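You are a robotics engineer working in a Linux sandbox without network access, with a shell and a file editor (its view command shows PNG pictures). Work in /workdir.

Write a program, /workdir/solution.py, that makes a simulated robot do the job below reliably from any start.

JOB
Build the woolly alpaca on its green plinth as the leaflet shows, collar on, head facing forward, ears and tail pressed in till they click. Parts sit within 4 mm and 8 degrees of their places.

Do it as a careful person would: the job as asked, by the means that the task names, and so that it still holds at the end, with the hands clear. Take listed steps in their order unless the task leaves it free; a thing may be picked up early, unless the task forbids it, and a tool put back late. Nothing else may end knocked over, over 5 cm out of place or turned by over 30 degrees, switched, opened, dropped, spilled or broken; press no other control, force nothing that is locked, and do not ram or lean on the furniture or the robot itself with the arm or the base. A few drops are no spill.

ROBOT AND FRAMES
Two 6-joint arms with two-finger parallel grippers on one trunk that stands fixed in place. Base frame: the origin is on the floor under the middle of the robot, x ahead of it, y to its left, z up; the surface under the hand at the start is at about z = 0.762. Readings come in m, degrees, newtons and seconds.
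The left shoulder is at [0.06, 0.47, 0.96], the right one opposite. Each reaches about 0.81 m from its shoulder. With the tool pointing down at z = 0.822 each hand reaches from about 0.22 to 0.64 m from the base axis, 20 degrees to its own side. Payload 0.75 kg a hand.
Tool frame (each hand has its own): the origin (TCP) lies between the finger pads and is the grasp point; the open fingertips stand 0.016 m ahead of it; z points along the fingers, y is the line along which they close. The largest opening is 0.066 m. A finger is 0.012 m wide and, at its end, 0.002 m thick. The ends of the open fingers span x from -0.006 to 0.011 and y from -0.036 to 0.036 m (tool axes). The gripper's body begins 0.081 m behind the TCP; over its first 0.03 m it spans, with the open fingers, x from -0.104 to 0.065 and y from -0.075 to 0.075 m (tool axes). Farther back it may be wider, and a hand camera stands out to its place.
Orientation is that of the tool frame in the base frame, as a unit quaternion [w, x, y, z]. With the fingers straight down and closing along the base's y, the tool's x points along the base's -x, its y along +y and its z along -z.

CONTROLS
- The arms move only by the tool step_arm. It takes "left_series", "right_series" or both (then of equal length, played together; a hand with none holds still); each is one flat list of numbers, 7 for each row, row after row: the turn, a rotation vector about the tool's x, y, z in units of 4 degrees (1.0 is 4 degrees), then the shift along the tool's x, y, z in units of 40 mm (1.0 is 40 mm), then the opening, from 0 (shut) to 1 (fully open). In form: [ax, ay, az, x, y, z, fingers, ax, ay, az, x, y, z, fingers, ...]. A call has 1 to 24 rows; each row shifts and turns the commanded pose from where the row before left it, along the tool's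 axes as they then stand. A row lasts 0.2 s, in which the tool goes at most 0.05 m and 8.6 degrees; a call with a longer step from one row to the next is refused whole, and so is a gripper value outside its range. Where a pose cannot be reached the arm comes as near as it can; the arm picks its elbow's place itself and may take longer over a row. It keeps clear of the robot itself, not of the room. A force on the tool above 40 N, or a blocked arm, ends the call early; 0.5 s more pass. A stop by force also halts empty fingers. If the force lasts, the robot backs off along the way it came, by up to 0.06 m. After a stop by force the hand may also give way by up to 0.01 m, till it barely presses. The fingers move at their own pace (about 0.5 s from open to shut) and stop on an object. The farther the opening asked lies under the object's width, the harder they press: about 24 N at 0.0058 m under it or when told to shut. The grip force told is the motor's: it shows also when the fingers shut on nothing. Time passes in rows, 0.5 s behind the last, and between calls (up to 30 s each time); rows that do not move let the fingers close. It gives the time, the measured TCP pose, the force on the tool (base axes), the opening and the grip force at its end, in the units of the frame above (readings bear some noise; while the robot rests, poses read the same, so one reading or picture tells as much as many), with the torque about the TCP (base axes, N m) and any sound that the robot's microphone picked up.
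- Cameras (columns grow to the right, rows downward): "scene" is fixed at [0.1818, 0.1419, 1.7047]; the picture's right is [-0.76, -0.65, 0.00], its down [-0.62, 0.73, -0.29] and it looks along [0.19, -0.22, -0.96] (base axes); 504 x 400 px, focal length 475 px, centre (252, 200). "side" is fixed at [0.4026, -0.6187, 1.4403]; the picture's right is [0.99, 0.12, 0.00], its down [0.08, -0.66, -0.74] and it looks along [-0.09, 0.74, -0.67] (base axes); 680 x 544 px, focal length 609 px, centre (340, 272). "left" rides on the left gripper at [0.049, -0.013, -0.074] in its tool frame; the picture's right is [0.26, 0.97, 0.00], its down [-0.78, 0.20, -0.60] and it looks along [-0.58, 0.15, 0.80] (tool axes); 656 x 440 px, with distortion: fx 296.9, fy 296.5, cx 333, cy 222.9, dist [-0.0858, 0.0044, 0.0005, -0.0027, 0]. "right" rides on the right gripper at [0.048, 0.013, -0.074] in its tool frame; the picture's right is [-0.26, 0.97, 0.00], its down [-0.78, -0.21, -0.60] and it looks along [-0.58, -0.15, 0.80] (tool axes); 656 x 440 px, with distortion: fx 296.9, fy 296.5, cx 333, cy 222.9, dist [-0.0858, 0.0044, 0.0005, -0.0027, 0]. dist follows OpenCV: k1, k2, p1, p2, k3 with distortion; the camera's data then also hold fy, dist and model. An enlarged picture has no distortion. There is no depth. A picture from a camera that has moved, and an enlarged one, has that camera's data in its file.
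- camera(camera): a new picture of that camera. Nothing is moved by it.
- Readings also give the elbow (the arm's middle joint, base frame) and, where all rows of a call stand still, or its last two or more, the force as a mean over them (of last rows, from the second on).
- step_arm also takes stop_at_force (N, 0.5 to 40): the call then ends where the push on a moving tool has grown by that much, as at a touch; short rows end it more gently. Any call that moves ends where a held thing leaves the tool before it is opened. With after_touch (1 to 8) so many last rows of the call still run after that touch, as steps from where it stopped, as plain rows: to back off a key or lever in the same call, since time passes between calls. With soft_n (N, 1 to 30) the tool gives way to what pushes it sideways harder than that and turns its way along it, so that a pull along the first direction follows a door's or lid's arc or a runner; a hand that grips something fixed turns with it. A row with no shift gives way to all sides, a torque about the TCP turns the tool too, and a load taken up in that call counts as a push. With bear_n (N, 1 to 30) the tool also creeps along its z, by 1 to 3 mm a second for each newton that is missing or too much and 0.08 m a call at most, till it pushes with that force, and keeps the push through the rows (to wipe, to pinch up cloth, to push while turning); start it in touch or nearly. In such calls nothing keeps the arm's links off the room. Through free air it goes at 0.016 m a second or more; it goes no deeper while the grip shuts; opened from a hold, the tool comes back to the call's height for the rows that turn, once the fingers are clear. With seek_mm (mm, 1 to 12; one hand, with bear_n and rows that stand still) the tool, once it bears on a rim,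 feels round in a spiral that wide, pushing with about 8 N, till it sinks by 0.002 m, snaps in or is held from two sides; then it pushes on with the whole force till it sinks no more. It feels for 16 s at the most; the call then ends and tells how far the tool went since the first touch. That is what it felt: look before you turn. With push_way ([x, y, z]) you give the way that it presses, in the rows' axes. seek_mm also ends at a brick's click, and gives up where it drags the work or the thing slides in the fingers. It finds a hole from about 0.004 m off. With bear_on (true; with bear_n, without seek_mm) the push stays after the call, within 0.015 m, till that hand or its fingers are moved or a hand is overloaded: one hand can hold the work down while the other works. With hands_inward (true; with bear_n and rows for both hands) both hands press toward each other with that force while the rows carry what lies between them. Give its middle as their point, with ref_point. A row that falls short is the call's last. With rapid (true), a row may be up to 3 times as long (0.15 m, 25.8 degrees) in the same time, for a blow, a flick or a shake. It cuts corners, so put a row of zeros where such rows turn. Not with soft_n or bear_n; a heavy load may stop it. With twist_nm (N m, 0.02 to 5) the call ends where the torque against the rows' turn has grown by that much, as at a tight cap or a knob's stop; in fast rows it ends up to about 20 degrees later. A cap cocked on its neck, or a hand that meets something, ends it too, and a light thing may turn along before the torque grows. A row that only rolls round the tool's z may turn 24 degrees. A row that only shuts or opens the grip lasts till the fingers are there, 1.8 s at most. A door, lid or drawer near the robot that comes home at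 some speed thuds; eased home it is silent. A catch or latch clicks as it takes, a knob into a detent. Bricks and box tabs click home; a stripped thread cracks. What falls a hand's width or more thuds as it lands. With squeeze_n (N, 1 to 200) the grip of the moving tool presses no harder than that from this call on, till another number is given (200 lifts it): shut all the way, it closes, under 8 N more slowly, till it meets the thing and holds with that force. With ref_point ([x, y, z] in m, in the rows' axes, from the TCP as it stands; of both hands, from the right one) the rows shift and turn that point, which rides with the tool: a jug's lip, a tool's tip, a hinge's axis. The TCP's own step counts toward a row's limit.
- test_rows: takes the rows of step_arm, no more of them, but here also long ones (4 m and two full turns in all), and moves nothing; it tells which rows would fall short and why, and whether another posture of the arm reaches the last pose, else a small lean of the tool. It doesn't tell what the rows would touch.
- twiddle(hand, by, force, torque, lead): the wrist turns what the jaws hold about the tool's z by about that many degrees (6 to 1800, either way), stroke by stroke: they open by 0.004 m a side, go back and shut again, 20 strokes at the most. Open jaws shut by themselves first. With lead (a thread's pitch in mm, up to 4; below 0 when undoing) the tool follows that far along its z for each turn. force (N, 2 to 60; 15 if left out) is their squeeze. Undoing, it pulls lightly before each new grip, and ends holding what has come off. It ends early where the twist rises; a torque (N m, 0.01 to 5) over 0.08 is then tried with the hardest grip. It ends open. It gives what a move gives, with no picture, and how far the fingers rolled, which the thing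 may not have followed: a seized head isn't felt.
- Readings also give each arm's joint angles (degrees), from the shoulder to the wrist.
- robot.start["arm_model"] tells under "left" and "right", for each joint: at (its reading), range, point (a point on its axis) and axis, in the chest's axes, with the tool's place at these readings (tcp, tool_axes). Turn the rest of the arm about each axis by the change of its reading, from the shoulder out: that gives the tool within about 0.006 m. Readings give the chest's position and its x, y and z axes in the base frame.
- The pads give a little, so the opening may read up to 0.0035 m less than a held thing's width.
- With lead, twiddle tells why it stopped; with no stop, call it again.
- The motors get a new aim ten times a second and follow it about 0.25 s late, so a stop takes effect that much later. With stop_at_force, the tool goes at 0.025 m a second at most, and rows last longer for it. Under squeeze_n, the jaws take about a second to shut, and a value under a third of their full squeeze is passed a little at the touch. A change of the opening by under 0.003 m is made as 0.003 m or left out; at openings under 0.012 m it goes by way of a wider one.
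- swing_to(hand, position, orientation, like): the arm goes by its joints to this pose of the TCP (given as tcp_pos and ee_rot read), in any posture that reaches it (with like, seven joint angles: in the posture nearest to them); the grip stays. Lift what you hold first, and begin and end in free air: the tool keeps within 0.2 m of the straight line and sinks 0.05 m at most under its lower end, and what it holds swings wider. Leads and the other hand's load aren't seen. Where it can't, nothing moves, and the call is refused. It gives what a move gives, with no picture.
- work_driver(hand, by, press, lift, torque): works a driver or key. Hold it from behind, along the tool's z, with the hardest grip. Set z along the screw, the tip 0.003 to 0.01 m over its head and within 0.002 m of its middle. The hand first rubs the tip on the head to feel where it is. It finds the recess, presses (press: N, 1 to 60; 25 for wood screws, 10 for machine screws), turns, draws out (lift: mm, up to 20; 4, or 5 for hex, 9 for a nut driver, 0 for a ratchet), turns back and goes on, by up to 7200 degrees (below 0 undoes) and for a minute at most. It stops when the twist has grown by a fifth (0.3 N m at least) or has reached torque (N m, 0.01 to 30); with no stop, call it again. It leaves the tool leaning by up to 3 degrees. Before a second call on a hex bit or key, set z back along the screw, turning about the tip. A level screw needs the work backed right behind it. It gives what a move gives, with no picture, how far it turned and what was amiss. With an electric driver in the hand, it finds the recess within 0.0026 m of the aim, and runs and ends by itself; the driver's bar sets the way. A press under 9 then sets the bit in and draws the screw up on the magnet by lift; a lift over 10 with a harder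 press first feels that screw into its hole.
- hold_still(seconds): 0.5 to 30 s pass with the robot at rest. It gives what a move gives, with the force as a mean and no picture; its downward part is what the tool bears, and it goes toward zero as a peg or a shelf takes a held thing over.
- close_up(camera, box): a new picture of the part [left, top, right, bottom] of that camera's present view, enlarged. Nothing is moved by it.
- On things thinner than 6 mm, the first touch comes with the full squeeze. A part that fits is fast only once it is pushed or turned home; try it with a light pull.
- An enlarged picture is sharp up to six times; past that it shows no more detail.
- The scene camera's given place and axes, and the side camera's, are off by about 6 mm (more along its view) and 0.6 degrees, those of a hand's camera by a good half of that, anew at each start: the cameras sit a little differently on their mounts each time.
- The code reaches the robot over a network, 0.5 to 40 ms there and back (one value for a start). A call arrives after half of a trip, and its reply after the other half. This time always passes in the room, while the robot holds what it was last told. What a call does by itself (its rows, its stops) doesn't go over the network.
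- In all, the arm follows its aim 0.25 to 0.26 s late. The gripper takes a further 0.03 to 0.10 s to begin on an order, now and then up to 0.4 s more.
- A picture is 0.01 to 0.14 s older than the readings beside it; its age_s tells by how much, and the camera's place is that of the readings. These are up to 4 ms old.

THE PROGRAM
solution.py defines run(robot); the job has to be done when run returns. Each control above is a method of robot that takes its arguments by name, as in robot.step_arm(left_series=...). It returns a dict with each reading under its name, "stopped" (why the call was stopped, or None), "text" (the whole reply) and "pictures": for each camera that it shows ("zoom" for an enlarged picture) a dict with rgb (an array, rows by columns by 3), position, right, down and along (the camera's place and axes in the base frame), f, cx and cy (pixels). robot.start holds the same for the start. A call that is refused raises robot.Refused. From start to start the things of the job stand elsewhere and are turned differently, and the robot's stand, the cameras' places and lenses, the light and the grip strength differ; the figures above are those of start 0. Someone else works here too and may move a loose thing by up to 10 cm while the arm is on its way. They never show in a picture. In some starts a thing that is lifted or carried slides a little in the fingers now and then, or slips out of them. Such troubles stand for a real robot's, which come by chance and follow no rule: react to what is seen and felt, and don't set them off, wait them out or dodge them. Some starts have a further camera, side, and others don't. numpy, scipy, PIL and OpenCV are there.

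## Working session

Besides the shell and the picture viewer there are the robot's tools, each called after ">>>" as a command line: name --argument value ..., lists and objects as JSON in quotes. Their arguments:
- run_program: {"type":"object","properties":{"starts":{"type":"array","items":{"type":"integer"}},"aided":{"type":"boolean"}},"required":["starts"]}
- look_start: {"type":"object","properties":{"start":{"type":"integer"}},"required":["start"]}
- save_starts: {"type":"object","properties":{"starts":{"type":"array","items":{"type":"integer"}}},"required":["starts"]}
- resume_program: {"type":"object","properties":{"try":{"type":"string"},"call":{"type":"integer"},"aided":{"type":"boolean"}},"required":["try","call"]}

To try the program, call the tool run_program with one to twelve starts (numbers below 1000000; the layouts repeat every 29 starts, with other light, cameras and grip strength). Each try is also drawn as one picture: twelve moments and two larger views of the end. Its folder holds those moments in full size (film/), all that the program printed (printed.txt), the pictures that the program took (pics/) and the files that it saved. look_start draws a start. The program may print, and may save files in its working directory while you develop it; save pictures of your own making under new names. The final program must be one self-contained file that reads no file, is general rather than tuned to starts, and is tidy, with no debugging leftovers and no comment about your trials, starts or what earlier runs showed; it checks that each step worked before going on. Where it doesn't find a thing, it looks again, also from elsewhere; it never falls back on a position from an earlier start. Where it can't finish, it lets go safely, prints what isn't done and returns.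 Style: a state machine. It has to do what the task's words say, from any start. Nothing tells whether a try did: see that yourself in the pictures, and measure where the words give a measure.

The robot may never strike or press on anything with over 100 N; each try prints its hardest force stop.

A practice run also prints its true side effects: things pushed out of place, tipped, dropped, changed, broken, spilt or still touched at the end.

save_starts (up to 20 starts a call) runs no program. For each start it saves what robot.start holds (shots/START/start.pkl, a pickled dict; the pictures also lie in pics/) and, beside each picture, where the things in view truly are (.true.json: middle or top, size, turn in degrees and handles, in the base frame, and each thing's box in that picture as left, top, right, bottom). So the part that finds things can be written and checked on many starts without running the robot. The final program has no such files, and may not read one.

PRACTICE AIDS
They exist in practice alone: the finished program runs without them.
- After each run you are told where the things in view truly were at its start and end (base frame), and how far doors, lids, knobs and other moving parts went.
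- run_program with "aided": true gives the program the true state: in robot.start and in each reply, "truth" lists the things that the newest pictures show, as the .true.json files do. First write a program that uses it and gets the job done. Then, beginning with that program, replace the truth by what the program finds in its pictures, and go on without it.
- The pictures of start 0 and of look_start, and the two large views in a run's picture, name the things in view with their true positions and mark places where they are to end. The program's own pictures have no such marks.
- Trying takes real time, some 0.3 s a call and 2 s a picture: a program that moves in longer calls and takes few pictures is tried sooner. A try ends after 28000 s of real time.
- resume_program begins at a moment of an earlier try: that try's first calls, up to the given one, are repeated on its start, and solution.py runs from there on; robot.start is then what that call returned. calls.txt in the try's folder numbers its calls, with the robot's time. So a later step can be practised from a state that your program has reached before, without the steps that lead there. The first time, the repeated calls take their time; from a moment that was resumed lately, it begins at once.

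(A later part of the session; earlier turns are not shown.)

```bash
cd /workdir && cat src/h_job.py
```

```text
# ----------------------------------------------------------------------------------------------
# The job
# ----------------------------------------------------------------------------------------------

PRESS_FORCES = (6, 11, 15, 18, 21, 24, 27, 30)
WRIGGLES = (0, 0, 2.5, -5, 7.5, -10, 5)
EAR_TIP_RISE = 16 * MM
MOST_TRIES, MOST_SURVEYS, MOST_STATES = 12, 30, 900


class State(Enum):
    SURVEY = auto()
    CHOOSE = auto()
    REACH = auto()
    TAKE = auto()
    CARRY = auto()
    ALIGN = auto()
    INSERT = auto()
    PRESS = auto()
    RELEASE = auto()
    CHECK = auto()
    RECOVER = auto()
    INSPECT = auto()
    GIVE_UP = auto()
    DONE = auto()


def offset_from(seat, part):
    """How far the part's leading point is from its place in the seat, and by what angle the part is askew."""
    entry = np.array(HANDLING[part.name].entry) * MM
    local = inverse(seat_pose(seat)) @ part.world
    askew = norm(rot_log(local[:3, :3])) if HANDLING[part.name].turns == 1 else angle_between(local[:3, 2], UP)
    return apply(local, entry) - entry, askew


class Job:
    """Builds the alpaca: each state is a method that gives the next one."""

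    def __init__(self, robot):
        self.place = Workplace(robot)
        self.seated, self.tries, self.surveys, self.inspections = {}, Counter(), 0, 0
        self.part = self.grasp = self.setting = self.eye = None
        self.misses = 0

    @property
    def arm(self):
        return self.grasp.arm

    @property
    def holding(self):
        return self.grasp is not None and self.arm.held is not None

    def run(self):
        state = State.SURVEY
        for count in itertools.count():
            if state is State.DONE:
                return
            if count >= MOST_STATES:
                state = State.GIVE_UP
            try:
                state = getattr(self, state.name.lower())()
            except (Halted, self.place.robot.Refused):
                state = State.DONE if state is State.GIVE_UP else State.RECOVER

    # What is to be done

    def open_steps(self):
        """The steps that are not done: the kind of part, and its free seats."""
        steps = []
        for name, base, holes in STEPS:
            taken = [seat.local[:3, 3] for seat in self.seated.values() if seat.name == name]
            free = [hole for hole in holes if all(norm(np.array(hole) * MM - place) > MM for place in taken)]
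            if free:
                steps.append((name, seats_on(name, self.place.named(base)[0], free)))
        return steps

    def loose(self, name):
        return [t for t in self.place.named(name) if t not in self.seated]

    def planner(self, part):
        return Planner(part, self.place.things, self.place.arms)

    def prospect(self, seat):
        """How awkward the later steps will be once a part is in the seat."""
        things = [t for t in self.place.things if t.name not in HANDLING or t in self.seated]
        built, total = {seat.name: Frame(seat.name, seat.local, seat.base, SHAPES[seat.name])}, 0.0
        things.append(built[seat.name])
        for name, seats in self.open_steps():
            seats = [s._replace(base=built.get(s.base.name, s.base)) for s in seats
                     if name != seat.name or norm((s.local - seat.local)[:3, 3]) > MM]
            while seats:
                part = Frame(name, shape=SHAPES[name])
                planner = Planner(part, things, self.place.arms)
                costs = [min((option[0] for option in planner.suitable([s])), default=10) for s in seats]
                hardest = seats.pop(int(np.argmax(costs)))
                part.parent, part.local, built[name] = hardest.base, hardest.local, part
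                things.append(part)
                total += max(costs)
        return total

    def ranked(self, name, seats):
        """The seats, those first that leave the most room for what comes later."""
        if name == "leg":
            source = np.mean([middle(t) for t in self.loose(name)], axis=0)
            shoulder = min((arm.origin for arm in self.place.arms), key=lambda origin: norm(origin - source))
            return sorted(seats, key=lambda seat: -norm(seat_pose(seat)[:3, 3] - shoulder))
        return sorted(seats, key=self.prospect) if len(seats) > 1 else seats

    def neighbours(self, part, within):
        """The loose parts near the part, nearest first."""
        points = apply(part.world, part.shape.cloud(4))
        gaps = {t: Solids([t]).distances(points, within).min() for t in self.place.things
                if t.name in HANDLING and t is not part and t.parent is None}
        return sorted((t for t, gap in gaps.items() if gap < within), key=gaps.get)

    def burden(self, part):
        """The loose parts that lie on the part."""
        return [t for t in self.neighbours(part, 3 * MM)
                if t.name in SMALL and raised(t) > 3 * MM and middle(t)[2] > middle(part)[2] + 3 * MM]

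    def options(self, name, seats):
        """Ways to get on with a step, the best first: cost, grasp, setting and part."""
        parts = [t for t in self.loose(name) if t not in self.place.lost]
        begun = [t for t in parts if t.parent is seats[0].base]
        if begun:
            parts, seats = begun[:1], [min(seats, key=lambda seat: norm((seat.local - begun[0].local)[:3, 3])
                                           + 0.01 * offset_from(seat, begun[0])[1])]
        free = [t for t in parts if not self.burden(t)]
        for seat in self.ranked(name, seats):
            for limit in (7.0, 14.0):
                yield min(((*self.planner(t).direct([seat], limit), t) for t in free),
                          key=lambda option: option[0], default=(0, None))
                for part in free if self.tries[name, "moved"] < 2 * len(parts) + 1 and limit < 10 else ():
                    yield *self.planner(part).detour([seat], self.place.free_spots(part)), part
        for part in parts:
            for thing in self.burden(part) + self.neighbours(part, 0.035):
                yield *self.planner(thing).detour([], self.place.free_spots(thing)), thing

    # Looking at the work

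    def look_at_part(self, radius):
        """Looks at the part from the hand that is to take it; tells whether it is there."""
        part, root = self.part, self.part.chain()[-1]
        shot = self.place.snap(self.arm, ball(apply(part.world, self.grasp.hold.grip), radius))
        scores = self.place.study([shot], list(dict.fromkeys([root, part])))
        return scores.get(part, 0) > FOUND + 0.1 * (part.name != "tail") and scores.get(root, 1) > FOUND - 0.1

    def look_at_work(self, seat=None):
        """Looks at the part, and at the mouth of a seat, from its hand and from the watching one."""
        place, handling = self.place, HANDLING[self.part.name]
        points, targets = [ball(p, 0.012) for p in apply(self.part.world, self.part.shape.cloud(20))], [self.part]
        if seat is not None and seat.base is not TABLE:
            points.append(ball(apply(seat_pose(seat), (handling.entry + handling.mouth * UP) * MM), 0.03))
            targets.insert(0, seat.base.chain()[-1])
        if self.holding:
            place.belief.loosen(self.part, 0.04 * jolt(self.part))
        shots = [place.snap(self.arm, np.vstack(points))]
        if self.eye is not None and seat is not None:
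            shots.append(place.snap(self.eye, np.vstack(points), 6))
        return place.study(shots, targets)

    def seat_is_there(self, scores):
        base = self.setting.seat.base
        seen = [scores[t] for t in self.place.family(base.chain()[-1]) if t in scores and t is not self.part]
        return base is TABLE or (bool(seen) and scores.get(base, max(seen)) > FOUND)

    def hold(self):
        """The present hold, as the pictures have shown it."""
        return self.grasp.hold._replace(pose=inverse(self.part.local))

    def aim(self, height):
        """The tool's goal, and its leading point, for the part that high above its seat."""
        goal = shifted(seat_pose(self.setting.seat, self.setting.turn), height * UP) @ inverse(self.part.local)
        entry = self.grasp.hold.grip if self.setting.seat.base is TABLE else np.array(HANDLING[self.part.name].entry) * MM
        return goal, apply(self.part.local, entry)

    def height(self):
        return -self.arm.miss(*self.aim(0.0))[2]

    def mouth(self):
        return 0.0 if self.setting.seat.base is TABLE else HANDLING[self.part.name].mouth * MM

    def slipped_out(self):
        return self.arm.width < 0.5 * self.grasp.hold.width * MM

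    # The states

    def survey(self):
        """Finds out where everything is: from overhead, and from the hands for what that doesn't show."""
        place = self.place
        self.surveys, self.eye = self.surveys + 1, None
        if self.surveys > MOST_SURVEYS:
            return State.GIVE_UP
        if self.holding:
            place.travel(self.arm, self.grasp.hover)
        for arm in sorted(place.arms, key=lambda a: -a.tool.world[2, 3]) * 2:
            place.park(arm)
        place.take_stock(place.survey_shot())
        for arm in place.arms:
            if arm not in place.calibrated and place.named("plinth")[0] not in place.lost:
                place.calibrate(arm)
        wanted = [t for t in place.lost if t.parent is None and (t.name != "parts rack" or self.surveys == 1)
                  and self.tries[t, "sought"] < 3]
        if wanted:
            self.tries.update((t, "sought") for t in wanted)
            place.sweep(wanted)
        self.seated = {t: seat for t, seat in self.seated.items() if t.parent is seat.base}
        if len(place.calibrated) < len(place.arms):
            return State.SURVEY
        return State.CARRY if self.holding else State.CHOOSE

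    def choose(self):
        """Picks the next part, and the way to bring it to its seat or to a better place on the table."""
        steps = self.open_steps()
        if not steps:
            return State.INSPECT
        name, seats = steps[0]
        self.tries[name, len(seats)] += 1
        if self.tries[name, len(seats)] > MOST_TRIES:
            return State.GIVE_UP
        if seats[0].base not in self.place.lost:
            for option in self.options(name, seats):
                if option[1] is not None:
                    _, self.grasp, self.setting, self.part = option
                    self.tries[name, "moved"] += self.setting.seat.base is TABLE
                    return State.REACH
        return State.SURVEY

    def reach(self):
        """Brings the open hand over the part, and down around it."""
        place, arm, part, hold = self.place, self.arm, self.part, self.grasp.hold
        self.eye, arm.opening = None, self.grasp.opening
        if clearance(arm, self.grasp.angles, arm.opening, Solids(place.other(arm).limbs), tips=False) < 0.02:
            place.park(place.other(arm))
        place.travel(arm, self.grasp.hover)
        place.belief.loosen(part, 0.05 * jolt(part))
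        if not self.look_at_part(0.06):
            if part.parent is not None:
                return State.SURVEY
            place.mirages.append((part.name, apply(part.world, hub(part))))
            place.lose(part)
            place.find_lost(place.snap(arm, ball(apply(part.world, hold.grip), 0.2)))
            return State.SURVEY if part in place.lost else State.CHOOSE
        for above in (0.012, 0.0):
            goal = part.world @ hold.pose
            angles = arm.posture_near(goal, arm.angles)
            if angles is None or self.planner(part).try_grasp(arm, hold, angles)[1] is None:
                arm.line(0.025 * UP)
                return State.CHOOSE
            if above and not (arm.settle(shifted(goal, above * UP), FINGERTIP, 1.5 * MM) and self.look_at_part(0.04)):
                return State.RECOVER
        arm.settle(shifted(goal, 0.006 * UP), FINGERTIP, 1.2 * MM, 0.008, 4)
        there = arm.settle(goal, FINGERTIP, 1.1 * MM, 0.004, 4, push=0)
        return State.TAKE if there else State.RECOVER

    def take(self):
        """Shuts the fingers, checks that they hold the part, and lifts it clear."""
        place, arm, part, hold = self.place, self.arm, self.part, self.grasp.hold
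        arm.grip(0)
        if not -5 * MM < arm.width - hold.width * MM < 3.5 * MM:
            arm.grip(self.grasp.opening)
            place.belief.loosen(part, jolt(part))
            return State.RECOVER
        carrier, arm.held, arm.clicked, self.misses = part.parent, part, False, 0
        part.hang_on(arm.tool)
        part.local = shifted(part.local, (0, -apply(part.local, hold.grip)[1], 0))
        place.belief.restart(part, 0.2 * jolt(part))
        if carrier is not None:
            place.belief.loosen(carrier.chain()[-1], 0.15 * jolt(carrier.chain()[-1]))
        if carrier is self.setting.seat.base and self.height() < self.mouth() - 4 * MM:
            return State.INSERT
        arm.rise(0.006 if carrier is None else 0.018, 0.005)
        arm.line(max(arm.pose_at(self.grasp.hover)[2, 3] - arm.tool.world[2, 3], 0.02) * UP)
        self.look_at_work()
        return State.RECOVER if self.slipped_out() else State.CARRY

    def carry(self):
        """Takes the part over its seat, with the other hand posted to watch."""
        place, arm, seat = self.place, self.arm, self.setting.seat
        planner = self.planner(self.part)
        self.setting = (planner.setting(arm, self.hold(), [seat])[1] if seat.base not in place.lost else None
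                        ) or planner.put_down(arm, self.hold(), place.free_spots(self.part, 12))
        if self.setting is None:
            return State.GIVE_UP
        seat, eye, handling = self.setting.seat, place.other(arm), HANDLING[self.part.name]
        mouth = apply(seat_pose(seat), (handling.entry + (handling.mouth + 8) * UP) * MM)
        pegs = [apply(leg.world, (0, 0, 0.068)) for leg in place.named("leg")]
        points = np.array(pegs) if seat.name == "body" else ball(mouth, 0.005)
        postures = [self.setting.angles, self.setting.hover]
        self.eye = eye if seat.base is not TABLE and place.watch(eye, arm, postures, points) else None
        if self.eye is None:
            place.park(eye)
        place.travel(arm, self.setting.hover)
        return State.ALIGN

    def align(self):
        """Lines the part up just above the mouth of its seat, by what the two cameras show."""
        arm, seat = self.arm, self.setting.seat
        for above in (0.007, 0.003) if seat.base is not TABLE else (0.004,):
            scores = self.look_at_work(seat)
            if self.slipped_out():
                return State.RECOVER
            if not self.seat_is_there(scores):
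                arm.line(0.03 * UP)
                return State.SURVEY
            angles = arm.posture_near(self.aim(0.0)[0], arm.angles)
            if angles is None or norm(arm.miss(*self.aim(0.0))[3:]) > 6 * DEG and self.misses < 4:
                self.misses += 1
                arm.line(0.015 * UP)
                return State.CARRY
            arm.settle(*self.aim(self.mouth() + above), max(0.2 * above, 0.6 * MM))
        return State.INSERT

    def insert(self):
        """Lowers the part in short, light moves, and wriggles it where it sticks.
        Where it stays on the rim, it is lifted and lined up anew."""
        arm, mouth, stalls = self.arm, self.mouth(), 0
        for _ in range(50):
            height, turn = self.height(), self.setting.turn
            on_rim = height > mouth - 2 * MM
            if height < 0.7 * MM or stalls >= (3 if height < 2.5 * MM or on_rim else len(WRIGGLES)):
                break
            stride = 0.0022 if height > mouth - 5 * MM else 0.004 if height < 0.02 else 0.008
            self.setting = self.setting._replace(turn=turn + WRIGGLES[stalls] * DEG * (height > 2.5 * MM and not on_rim))
            arm.nudge(*self.aim(max(height - stride, -MM)), push=min(0.8 * stalls, 3))
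            stalls = stalls + 1 if height - self.height() < 0.25 * min(stride, height) else 0
        if self.slipped_out():
            return State.RECOVER
        if self.height() > max(mouth - 4 * MM, 4 * MM) and self.misses < 8:
            self.misses += 1
            arm.settle(*self.aim(max(mouth, self.height()) + 4 * MM), 1.5 * MM, tries=2, push=0)
            return State.ALIGN
        return State.PRESS if self.part.name in SMALL and mouth and self.height() < mouth - 4 * MM else State.RELEASE

    def press(self):
        """Presses an ear or the tail straight down, harder and harder, till it clicks.
        An ear is first taken by its tapering tip, where the fingers cannot slide down it."""
        arm, part = self.arm, self.part
        if part.name == "ear":
            standing, higher = part.world, shifted(arm.tool.world, EAR_TIP_RISE * UP)
            arm.grip(self.setting.opening)
            arm.rise(EAR_TIP_RISE - 2 * MM, 0.008)
            arm.settle(higher, FINGERTIP, 0.8 * MM, tries=5)
            arm.grip(0)
            part.local = inverse(arm.tool.world) @ standing
        for force in PRESS_FORCES:
            if arm.clicked or self.height() < -9 * MM:
                break
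            arm.nudge(*self.aim(self.height() - MM), push=force)
        arm.nudge(*self.aim(self.height()), push=0)
        return State.RELEASE

    def release(self):
        """Opens the fingers and draws them straight up."""
        place, arm, part, seat = self.place, self.arm, self.part, self.setting.seat
        arm.grip(self.setting.opening)
        part.hang_on(None if seat.base is TABLE else seat.base)
        arm.held = None
        if seat.base is TABLE:
            part.local = seat_pose(seat, self.setting.turn)
        else:
            part.local = seat.local
            place.belief.loosen(seat.base.chain()[-1], 0.06 * jolt(seat.base.chain()[-1]))
        place.belief.restart(part, (0.01 if arm.clicked else 0.3) * jolt(part))
        arm.rise(0.014, 0.007)
        arm.line(max(arm.pose_at(self.setting.hover)[2, 3] - arm.tool.world[2, 3] + 0.01, 0.025) * UP)
        return State.CHECK

    def check(self):
        """Looks whether the part sits where it should; an ear or the tail has to have clicked, too."""
        part, seat, clicked = self.part, self.setting.seat, self.arm.clicked and self.part.name in SMALL
        score = self.look_at_work(seat).get(part, 0)
        if clicked and seat.base is not TABLE:
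            self.seated[part], part.local = seat, seat.local
        elif score < FOUND - 0.1 * (part.name == "tail"):
            self.place.lose(part)
            return State.SURVEY
        elif seat.base is not TABLE:
            offset, askew = offset_from(seat, part)
            if norm(offset) < 2.5 * MM and askew < 6 * DEG and (part.name not in SMALL or self.tries[part, "set"] >= 3):
                self.seated[part] = seat
            else:
                self.tries[part, "set"] += 1
        return State.CHOOSE

    def recover(self):
        """After a stop, a slip or a miss: gets the hand clear, and finds out how things stand."""
        self.tries["recover"] += 1
        if self.grasp is None or self.tries["recover"] > 4 * MOST_TRIES:
            return State.SURVEY if self.grasp is None else State.GIVE_UP
        arm = self.arm
        if self.holding:
            arm.grip(0)
        if self.holding and self.slipped_out():
            arm.held, arm.opening = None, self.grasp.opening
            self.place.lose(self.part)
        if arm.tool.world[2, 3] < TABLE_Z + 0.3:
            arm.rise(0.012, 0.006)
            arm.line(0.04 * UP)
        return State.SURVEY

    def inspect(self):
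        """Looks the finished alpaca over from both sides, and parks the arms."""
        place, centre = self.place, middle(self.place.named("body")[0]) + 0.02 * UP
        self.inspections += 1
        for part in self.seated:
            place.belief.loosen(part, 0.1 * jolt(part))
        views = [(swing, elevation, 0, 0.3) for elevation in (25, 40) for swing in (0, 20, -20)]
        shots = [place.snap(arm, ball(centre, 0.14)) for arm in place.arms if place.view(arm, centre, views)]
        scores = place.study(shots, place.named("plinth")) if shots else {}
        amiss = [part for part, seat in self.seated.items()
                 if scores.get(part, 1) < FOUND - 0.1 or norm(offset_from(seat, part)[0]) > 3.5 * MM]
        if amiss and self.inspections < 3:
            top = [part for part in amiss if part.name in SMALL and scores.get(part, 0) > FOUND]
            if not top:
                return State.SURVEY
            del self.seated[top[0]]
            return State.CHOOSE
        for arm in place.arms * 2:
            place.park(arm)
        if amiss:
            print("Not done: these parts may not sit right:", ", ".join(part.name for part in amiss))
        return State.DONE

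    def give_up(self):
        """Puts down what is held, parks the arms and tells what is missing."""
        print("Not done:", ", ".join(name for name, _ in self.open_steps()) or "the last inspection")
        if self.holding:
            self.place.travel(self.arm, self.grasp.hover)
            self.arm.follow([self.grasp.angles], 0.015)
            self.arm.grip(self.grasp.opening)
            self.arm.held = None
            self.place.lose(self.part)
            self.arm.follow([self.grasp.hover], 0.015)
        for arm in self.place.arms * 2:
            self.place.park(arm)
        return State.DONE


def run(robot):
    Job(robot).run()
```

```bash
cd /workdir && cat src/g_senses.py
```

```text
# ----------------------------------------------------------------------------------------------
# The workplace: what stands where, how to look at it, and how to get about in it
# ----------------------------------------------------------------------------------------------

PARKED = np.radians([-11.7, -40.7, 120.0, 0.0, 100.2, -11.7])
FOUND, SURE = 0.5, 0.78
ENLARGED = 4
KIT = ("plinth", "body", "leg rack", "parts rack", "head", "leaflet", "collar", "neck", "tail", "ear", "ear")


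def middle(thing):
    return apply(thing.world, (thing.shape.corners.min(0) + thing.shape.corners.max(0)) / 2)


def zoom_box(lens, size, camera, points, most):
    """The part of a camera's picture that holds the points, enlarged at most so many times."""
    pixels, depth = project(lens, camera.world, points)
    size = np.array(size, float)
    pixels = np.clip(pixels[depth > 0.02], 0, size) if (depth > 0.02).any() else np.array([(0, 0), size])
    low, high = pixels.min(0), pixels.max(0)
    half = size / 2 * np.clip(((high - low) / size).max(), 1 / most, 0.999)
    centre = np.clip((low + high) / 2, half + 0.01, size - half - 0.01)
    return [float(v) for v in (*(centre - half), *(centre + half))]


def ball(centre, radius):
    return centre + radius * np.vstack([np.eye(3), -np.eye(3)])


def jolt(thing):
    """By how much a thing may have been displaced unseen."""
    pivot = thing.local[:3, :3] @ hub(thing)
    if thing.parent is None:
        return rest_doubt(thing, 4)
    if thing.parent.name == "tool":
        return without_spin(thing, spread((3.5, 0.3, 3.5), 14 if thing.name == "tail" else (3, 11, 3), pivot))
    return spread((1, 1, 4), 4)


class Workplace:
    """The things on the table and the two arms, as far as the pictures have shown them."""

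    def __init__(self, robot):
        self.robot, self.belief, self.random = robot, Belief(), np.random.default_rng(0)
        self.arms = [Arm(robot, hand, self.belief) for hand in HANDS]
        picture = robot.start["pictures"]["scene"]
        self.lens, self.size = {k: v for k, v in picture.items() if k != "rgb"}, picture["rgb"].shape[1::-1]
        self.overhead = Frame("scene", camera_pose(picture))
        self.belief.restart(self.overhead, spread(9, 0.7))
        self.kit, self.clutter = [Frame(name, shape=SHAPES[name]) for name in KIT], []
        for hole in RACK_HOLES:
            self.kit.append(Frame("leg", pose(p=np.array(hole) * MM), self.named("leg rack")[0], SHAPES["leg"]))
            self.belief.restart(self.kit[-1], spread((0.3, 0.3, 0.1), 0.6))
        self.lost, self.mirages, self.calibrated = set(self.kit), [], set()

    @property
    def things(self):
        return [t for t in self.kit if t not in self.lost] + self.clutter

    def named(self, name):
        return [t for t in self.kit if t.name == name]

    def family(self, thing):
        """The thing and all that it carries."""
        return [thing] + [t for t in self.kit if thing in t.chain()[1:]]

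    def other(self, arm):
        return self.arms[arm is self.arms[0]]

    def blockers(self):
        return self.things + [limb for arm in self.arms for limb in arm.limbs]

    def obstacles(self, arm):
        return Solids([t for t in self.things if t is not arm.held] + self.other(arm).limbs + [STAND])

    def lose(self, thing):
        thing.hang_on(None)
        self.lost |= set(self.family(thing))

    # Pictures

    def snap(self, arm, points, most=4.0):
        """A picture of the points from the arm's camera."""
        box = zoom_box(arm.lens, arm.size, arm.camera, points, most)
        picture = self.robot.close_up(camera=arm.hand, box=box)["pictures"]["zoom"]
        arm.read_picture(picture)
        return Shot(picture, arm.camera)

    def survey_shot(self):
        """The whole work area from overhead, pieced together from enlarged pictures of one exposure."""
        whole = self.robot.camera(camera="scene")["pictures"]["scene"]["rgb"]
        tile = np.array(self.size) // ENLARGED
        area = [(x, y, TABLE_Z) for x in np.linspace(*AREA[:, 0], 12) for y in np.linspace(*AREA[:, 1], 16)]
        cells = np.clip(project(self.lens, self.overhead.world, area)[0] // tile, 0, ENLARGED - 1).astype(int)
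        rgb = cv2.resize(whole, None, fx=ENLARGED, fy=ENLARGED, interpolation=cv2.INTER_CUBIC)
        for cell in np.unique(cells, axis=0):
            box = [int(v) for v in (*(cell * tile), *((cell + 1) * tile))]
            picture = self.robot.close_up(camera="scene", box=box)["pictures"]["zoom"]
            left, top = cell * self.size
            patch = rgb[top:top + self.size[1], left:left + self.size[0]]
            gain = cv2.blur(patch + np.float32(2), (25, 25)) / cv2.blur(picture["rgb"] + np.float32(2), (25, 25))
            patch[:] = np.clip(picture["rgb"] * gain, 0, 255)
        return Shot(dict(picture, rgb=rgb, cx=picture["cx"] + left, cy=picture["cy"] + top), self.overhead)

    # Keeping track of known things

    def refit(self, shots, thing, score):
        """Fits the thing afresh from guesses all around, as if it had been jolted; leaves it there if that is better."""
        covariance, family = self.belief.covariance.copy(), [t for t in self.family(thing) if t not in self.lost]
        self.belief.loosen(thing, jolt(thing))
        fit = Fit(self.belief, shots, family, self.blockers(), [thing])
        best = score + 0.05, None
        for k in range(14):
            fit.jump(self.random.multivariate_normal(np.zeros(6), fit.prior * (k > 0), method="eigh"))
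            if k % 2 == 0:
                fit.lock_on(40)
            best = max(best, (fit.run(6).agreement() - 0.004 * fit.strain(), fit.change), key=lambda pair: pair[0])
            if best[0] > SURE + 0.04:
                break
        if best[1] is None:
            self.belief.covariance = covariance
            fit.undo()
        else:
            fit.jump(best[1])

    def study(self, shots, targets=()):
        """Corrects the belief by the shots. Gives, for each thing that they show enough of, how well it matched."""
        blockers, scores = self.blockers(), {}
        things = [t for t in self.things if t.name not in ("leaflet", "clutter")
                  and (t.name not in SMALL or t.parent is not None or t in targets)
                  and any(s.shows(apply(t.world, t.shape.cloud(20))).any() for s in shots)]
        for attempt in range(4):
            if not things:
                break
            fit = Fit(self.belief, shots, things, blockers).run()
            scores.update({t: fit.agreement(t) for t in things if fit.seen(t) >= 16})
            doubtful = [t for t in targets if t in things and scores.get(t, 1) < SURE]
            wrong = [t for t in things if scores.get(t, 1) < FOUND - 0.05]
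            if doubtful and attempt == 0:
                fit.undo()
                for target in doubtful:
                    self.refit(shots, target, scores[target])
            elif wrong:
                fit.undo()
                things = [t for t in things if t not in wrong]
            else:
                fit.keep()
                break
        for part in self.things:
            if part.name in SMALL and part.parent is None:
                part.local = shifted(part.local, max(-raised(part) - 0.7 * MM, 0) * UP)
        return scores

    # Finding lost things

    def try_place(self, shots, search, others, guess, unusual):
        """Fits the searched thing from a guess at its place; gives its score, its evidence and the open fit."""
        thing, family = search.thing, search.family
        thing.local, doubt = guess, 0
        if thing.name in HANDLING:
            rise = lift_clear(thing, Solids([t for t in others if t.name in FLAT]), shots[0].camera.world[:3, 3])
            doubt = 0.2 * np.outer(rise, rise) + spread(0, 6) * rise.any()
            unusual = unusual and not rise.any()
        self.belief.restart(thing, rest_doubt(thing, 25) + doubt)
        fit = Fit(self.belief, shots, family, others + family).run(4 if thing.name in SMALL else 8)
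        edges, tint = (float(v[0, 0]) for v in search.merits(0, Solids(others + family), 200, 3))
        score = tint * (0.6 * fit.agreement() + 0.4 * min(edges / 0.6, 1)) - 0.004 * fit.strain() - 0.1 * unusual
        return score, (score - 0.33) * fit.seen(), fit

    def locate(self, shot, thing, rests):
        """Searches the shot for a lost thing at rest. If it is there, it is taken up with its place."""
        family, last, best = self.family(thing), thing.local, (0.0, 0.0, None)
        others = [t for t in self.blockers() if t not in family]
        if shot.camera is not self.overhead:
            others = [t for t in others if t.name != "clutter"]
        search = Search(shot, family, others)
        mirages = [place for name, place in self.mirages if name == thing.name and shot.camera is self.overhead]
        for guess in search.guesses(rests, 16):
            if all(norm(apply(guess[0], hub(thing)) - place) > 0.015 for place in mirages):
                score, evidence, fit = self.try_place([shot], search, others, *guess)
                fit.undo()
                best = max(best, (evidence, score, guess), key=lambda option: option[0])
        if best[1] < FOUND + 0.1 * (thing.name in ("ear", "leg")):
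            thing.local = last
            return best[1]
        self.try_place([shot], search, others, *best[2])[2].keep()
        self.lost -= set(family)
        self.clutter = [t for t in self.clutter if Solids([t]).distances(middle(thing)[None], MM)[0] > 0]
        return best[1]

    def sockets(self, part):
        """The free seats, and for a leg the free holes of its rack, in which the part may stand."""
        places = [step[1:] for step in STEPS if step[0] == part.name] + [("leg rack", RACK_HOLES)] * (part.name == "leg")
        seats = [seat for base, holes in places for seat in seats_on(part.name, self.named(base)[0], holes)]
        return [seat for seat in seats if seat.base not in self.lost and all(
            norm((t.world - seat_pose(seat))[:3, 3]) > 8 * MM for t in self.named(part.name) if t not in self.lost)]

    def locate_in_socket(self, shot, part):
        """Looks whether a lost part stands in a socket. If it does, it is taken up with its place."""
        family, last = self.family(part), part.local
        for seat in self.sockets(part):
            part.parent, part.local = seat.base, seat.local
            self.belief.restart(part, 0.1 * jolt(part))
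            fit = Fit(self.belief, [shot], family, self.blockers() + family).run(3)
            if fit.seen() >= 16 and fit.agreement() - 0.004 * fit.strain() > FOUND + 0.12:
                fit.keep()
                self.lost -= set(family)
                return
            fit.undo()
        part.parent, part.local = None, last

    def find_lost(self, shot):
        """Searches the shot for all that is lost, the large and plain things first."""
        for thing in self.kit:
            if thing.name == "collar" and shot.camera is self.overhead and not self.calibrated:
                self.clutter = find_clutter(shot, [t for t in self.kit if t not in self.lost])
            if thing in self.lost and thing.parent is None and self.calibrated:
                self.locate_in_socket(shot, thing)
            rests = RESTS[thing.name]
            for some in [rests] if thing.name in SMALL else [rests[:1], rests[1:]]:
                if some and thing in self.lost and thing.parent is None:
                    self.locate(shot, thing, some)

    def take_stock(self, shot):
        """Checks every thing against a wide shot, and searches it for those that are not where they were."""
        for _ in range(2):
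            scores = self.study([shot], [t for t in self.things if t.parent is None and t.name in SHAPES])
            held = [arm.held for arm in self.arms]
            gone = [t for t, score in scores.items()
                    if score < (FOUND - 0.05 if t.parent is None else 0.25) and t not in held]
            for thing in gone:
                if not any(carrier in gone for carrier in thing.chain()[1:]):
                    self.lose(thing)
            lost = set(self.lost)
            self.find_lost(shot)
            if all(len(self.family(t)) == 1 for t in lost - self.lost):
                break

    def sweep(self, wanted):
        """Looks over the table with the hands' cameras till the wanted things are found."""
        spots = [np.array([x, y, TABLE_Z]) for y in (0, -0.18, 0.18) for x in (0.3, 0.44, 0.58)]
        for spot in sorted(spots, key=lambda s: min(norm(s - middle(t)) for t in wanted)):
            for arm in sorted(self.arms, key=lambda a: norm(spot - a.origin)):
                if self.lost.isdisjoint(wanted):
                    return
                if arm.held is None and self.view(arm, spot, [(0, 68, 0, 0.27), (0, 55, 0, 0.27), (0, 45, 0, 0.3)]):
                    shot = self.snap(arm, ball(spot, 0.1), 1.8)
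                    self.study([shot])
                    self.find_lost(shot)
                    break

    # Getting about

    def travel(self, arm, goal):
        """Takes the arm through free air to the readings, with the other one out of its way."""
        load = None if arm.held is None else apply(arm.held.local, arm.held.shape.cloud(8))
        path, room = find_way(arm, goal, self.obstacles(arm), load)
        if room < 0 and self.park(self.other(arm), insist=False):
            path, room = find_way(arm, goal, self.obstacles(arm), load)
        if room < -0.012:
            raise Halted("no way through")
        arm.follow(path)

    def park(self, arm, insist=True):
        """Folds an empty arm away, out of the overhead camera's view; tells whether it moved."""
        if arm.held is not None or norm(arm.angles - PARKED) < 8 * DEG:
            return False
        path, room = find_way(arm, PARKED, self.obstacles(arm))
        if room < (-0.012 if insist else 0):
            return False
        arm.follow(path)
        return True

    def view(self, arm, target, views):
        """Goes to the first that it can of some views (swing, elevation, roll, distance); tells whether it did."""
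        bearing = heading(target - arm.origin)
        for swing, elevation, roll, distance in views:
            T = viewing_pose(arm, target, bearing + swing * DEG, elevation * DEG, distance, roll * DEG)
            angles = min(arm.postures(T), key=lambda q: abs(q[3]), default=None)
            if angles is not None and clearance(arm, angles, arm.width, Solids(self.things + [STAND])) > ROOM - MM:
                if clearance(arm, angles, arm.width, self.obstacles(arm)) < ROOM - MM:
                    self.park(self.other(arm))
                if clearance(arm, angles, arm.width, self.obstacles(arm)) > ROOM - MM:
                    self.travel(arm, angles)
                    return True
        return False

    def lock_on(self, arm, shot, things):
        """Fits the things to a wide shot from the arm's camera, however that is rolled; tells whether they match."""
        fit, best = Fit(self.belief, [shot], things, self.blockers()), (0.0, None)
        fit.sample()
        doubt = np.mean([fit.doubt(match) for match in fit.matches] or [0])
        for spin in (0, 2.5, -2.5, 5, -5, 7.5, -7.5, 10, -10) if doubt > 3 else (0,):
            fit.undo()
            arm.linkage.displace(arm.linkage.errors, np.radians([0, 0, 0, 0, 0, spin]))
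            if doubt > 3:
                fit.resume().lock_on(min(3.5 * doubt, 75))
            best = max(best, (fit.run(6).agreement(), fit.change), key=lambda pair: pair[0])
            if best[0] > SURE:
                break
        if best[0] < FOUND + 0.1:
            fit.undo()
            return False
        fit.jump(best[1])
        fit.run(3).keep()
        return True

    def calibrate(self, arm):
        """Looks at the kit from several postures, which shows how the arm and its camera truly sit."""
        kit, good = [t for t in self.things if t.name not in SMALL + ("leaflet", "clutter")], 0
        centre = np.mean([middle(t) for t in kit if t.name in ("plinth", "body", "leg rack", "parts rack", "head")], 0)
        for view in ((0, 62, 0, 0.34), (12, 72, 65, 0.30), (-25, 42, 20, 0.29), (10, 50, -30, 0.27),
                     (-10, 76, -85, 0.29), (0, 70, -10, 0.26), (-12, 55, 45, 0.33), (5, 58, -55, 0.33)):
            if good < 6 and self.view(arm, centre, [view]):
                picture = self.robot.camera(camera=arm.hand)["pictures"][arm.hand]
                arm.read_picture(picture)
                good += self.lock_on(arm, Shot(picture, arm.camera), kit)
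        if good >= 3:
            self.calibrated.add(arm)
        self.park(arm)

    def watch(self, eye, arm, postures, points):
        """Posts the idle arm where it sees the points from the side, clear of the other arm's postures."""
        focus, now, scenes = points.mean(0), arm.angles, []
        for angles in postures:
            arm.set_angles(angles)
            scenes.append(Solids([t for t in self.things if t is not arm.held] + arm.limbs + [STAND]))
        rival = heading(focus - arm.camera.world[:3, 3])
        arm.set_angles(now)
        scenes.append(self.obstacles(eye))
        best = math.inf, None
        for swing, elevation, distance in itertools.product(range(-60, 61, 20), (15, 28, 42), (0.22, 0.28)):
            T = viewing_pose(eye, focus, heading(focus - eye.origin) + swing * DEG, elevation * DEG, distance)
            cost, angles = best_posture(eye, T)
            if cost < 6:
                camera = (T @ eye.camera.local)[:3, 3]
                cost = (0.3 * cost + 3 * scenes[-2].hide(points, camera).mean() + 5 * (distance - 0.22)
                        + abs(math.cos(heading(focus - camera) - rival)) + abs(elevation - 28) / 60
                        + 0.3 * norm(angles - eye.angles))
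                if cost < best[0] and min(clearance(eye, angles, eye.width, s) for s in scenes) > 0.025:
                    best = cost, angles
        if best[1] is None:
            self.park(eye)
        elif norm(best[1] - eye.angles) > 4 * DEG:
            self.travel(eye, best[1])
        return best[1] is not None

    def free_spots(self, part, count=7):
        """Roomy places on the table, amid the kit, to set a part down at; each with a cost."""
        others = [t for t in self.things if t is not part]
        hull = cv2.convexHull(np.float32([middle(t)[:2] for t in self.things if t.name in HANDLING or t.name in FLAT]))
        spots = np.array([(x, y, TABLE_Z + 0.008) for x in np.arange(0.27, 0.56, 0.01)
                          for y in np.arange(-0.22, 0.25, 0.01)])
        radius = np.linalg.norm(part.shape.corners - hub(part), axis=1).max()
        rooms = Solids(others + [STAND]).distances(spots, radius + 0.05) - radius
        outside = np.array([max(-cv2.pointPolygonTest(hull, tuple(s[:2]), True), 0) for s in spots])
        plinth = np.linalg.norm(spots - middle(self.named("plinth")[0]), axis=1)
        costs, found = (0.05 - rooms) * 60 + 25 * outside + 3 * plinth, []
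        for k in np.argsort(costs):
            if len(found) < count and rooms[k] > 0.004 and all(norm(spots[k] - s) > 0.07 for _, s in found):
                found.append((costs[k], spots[k]))
        return found
```

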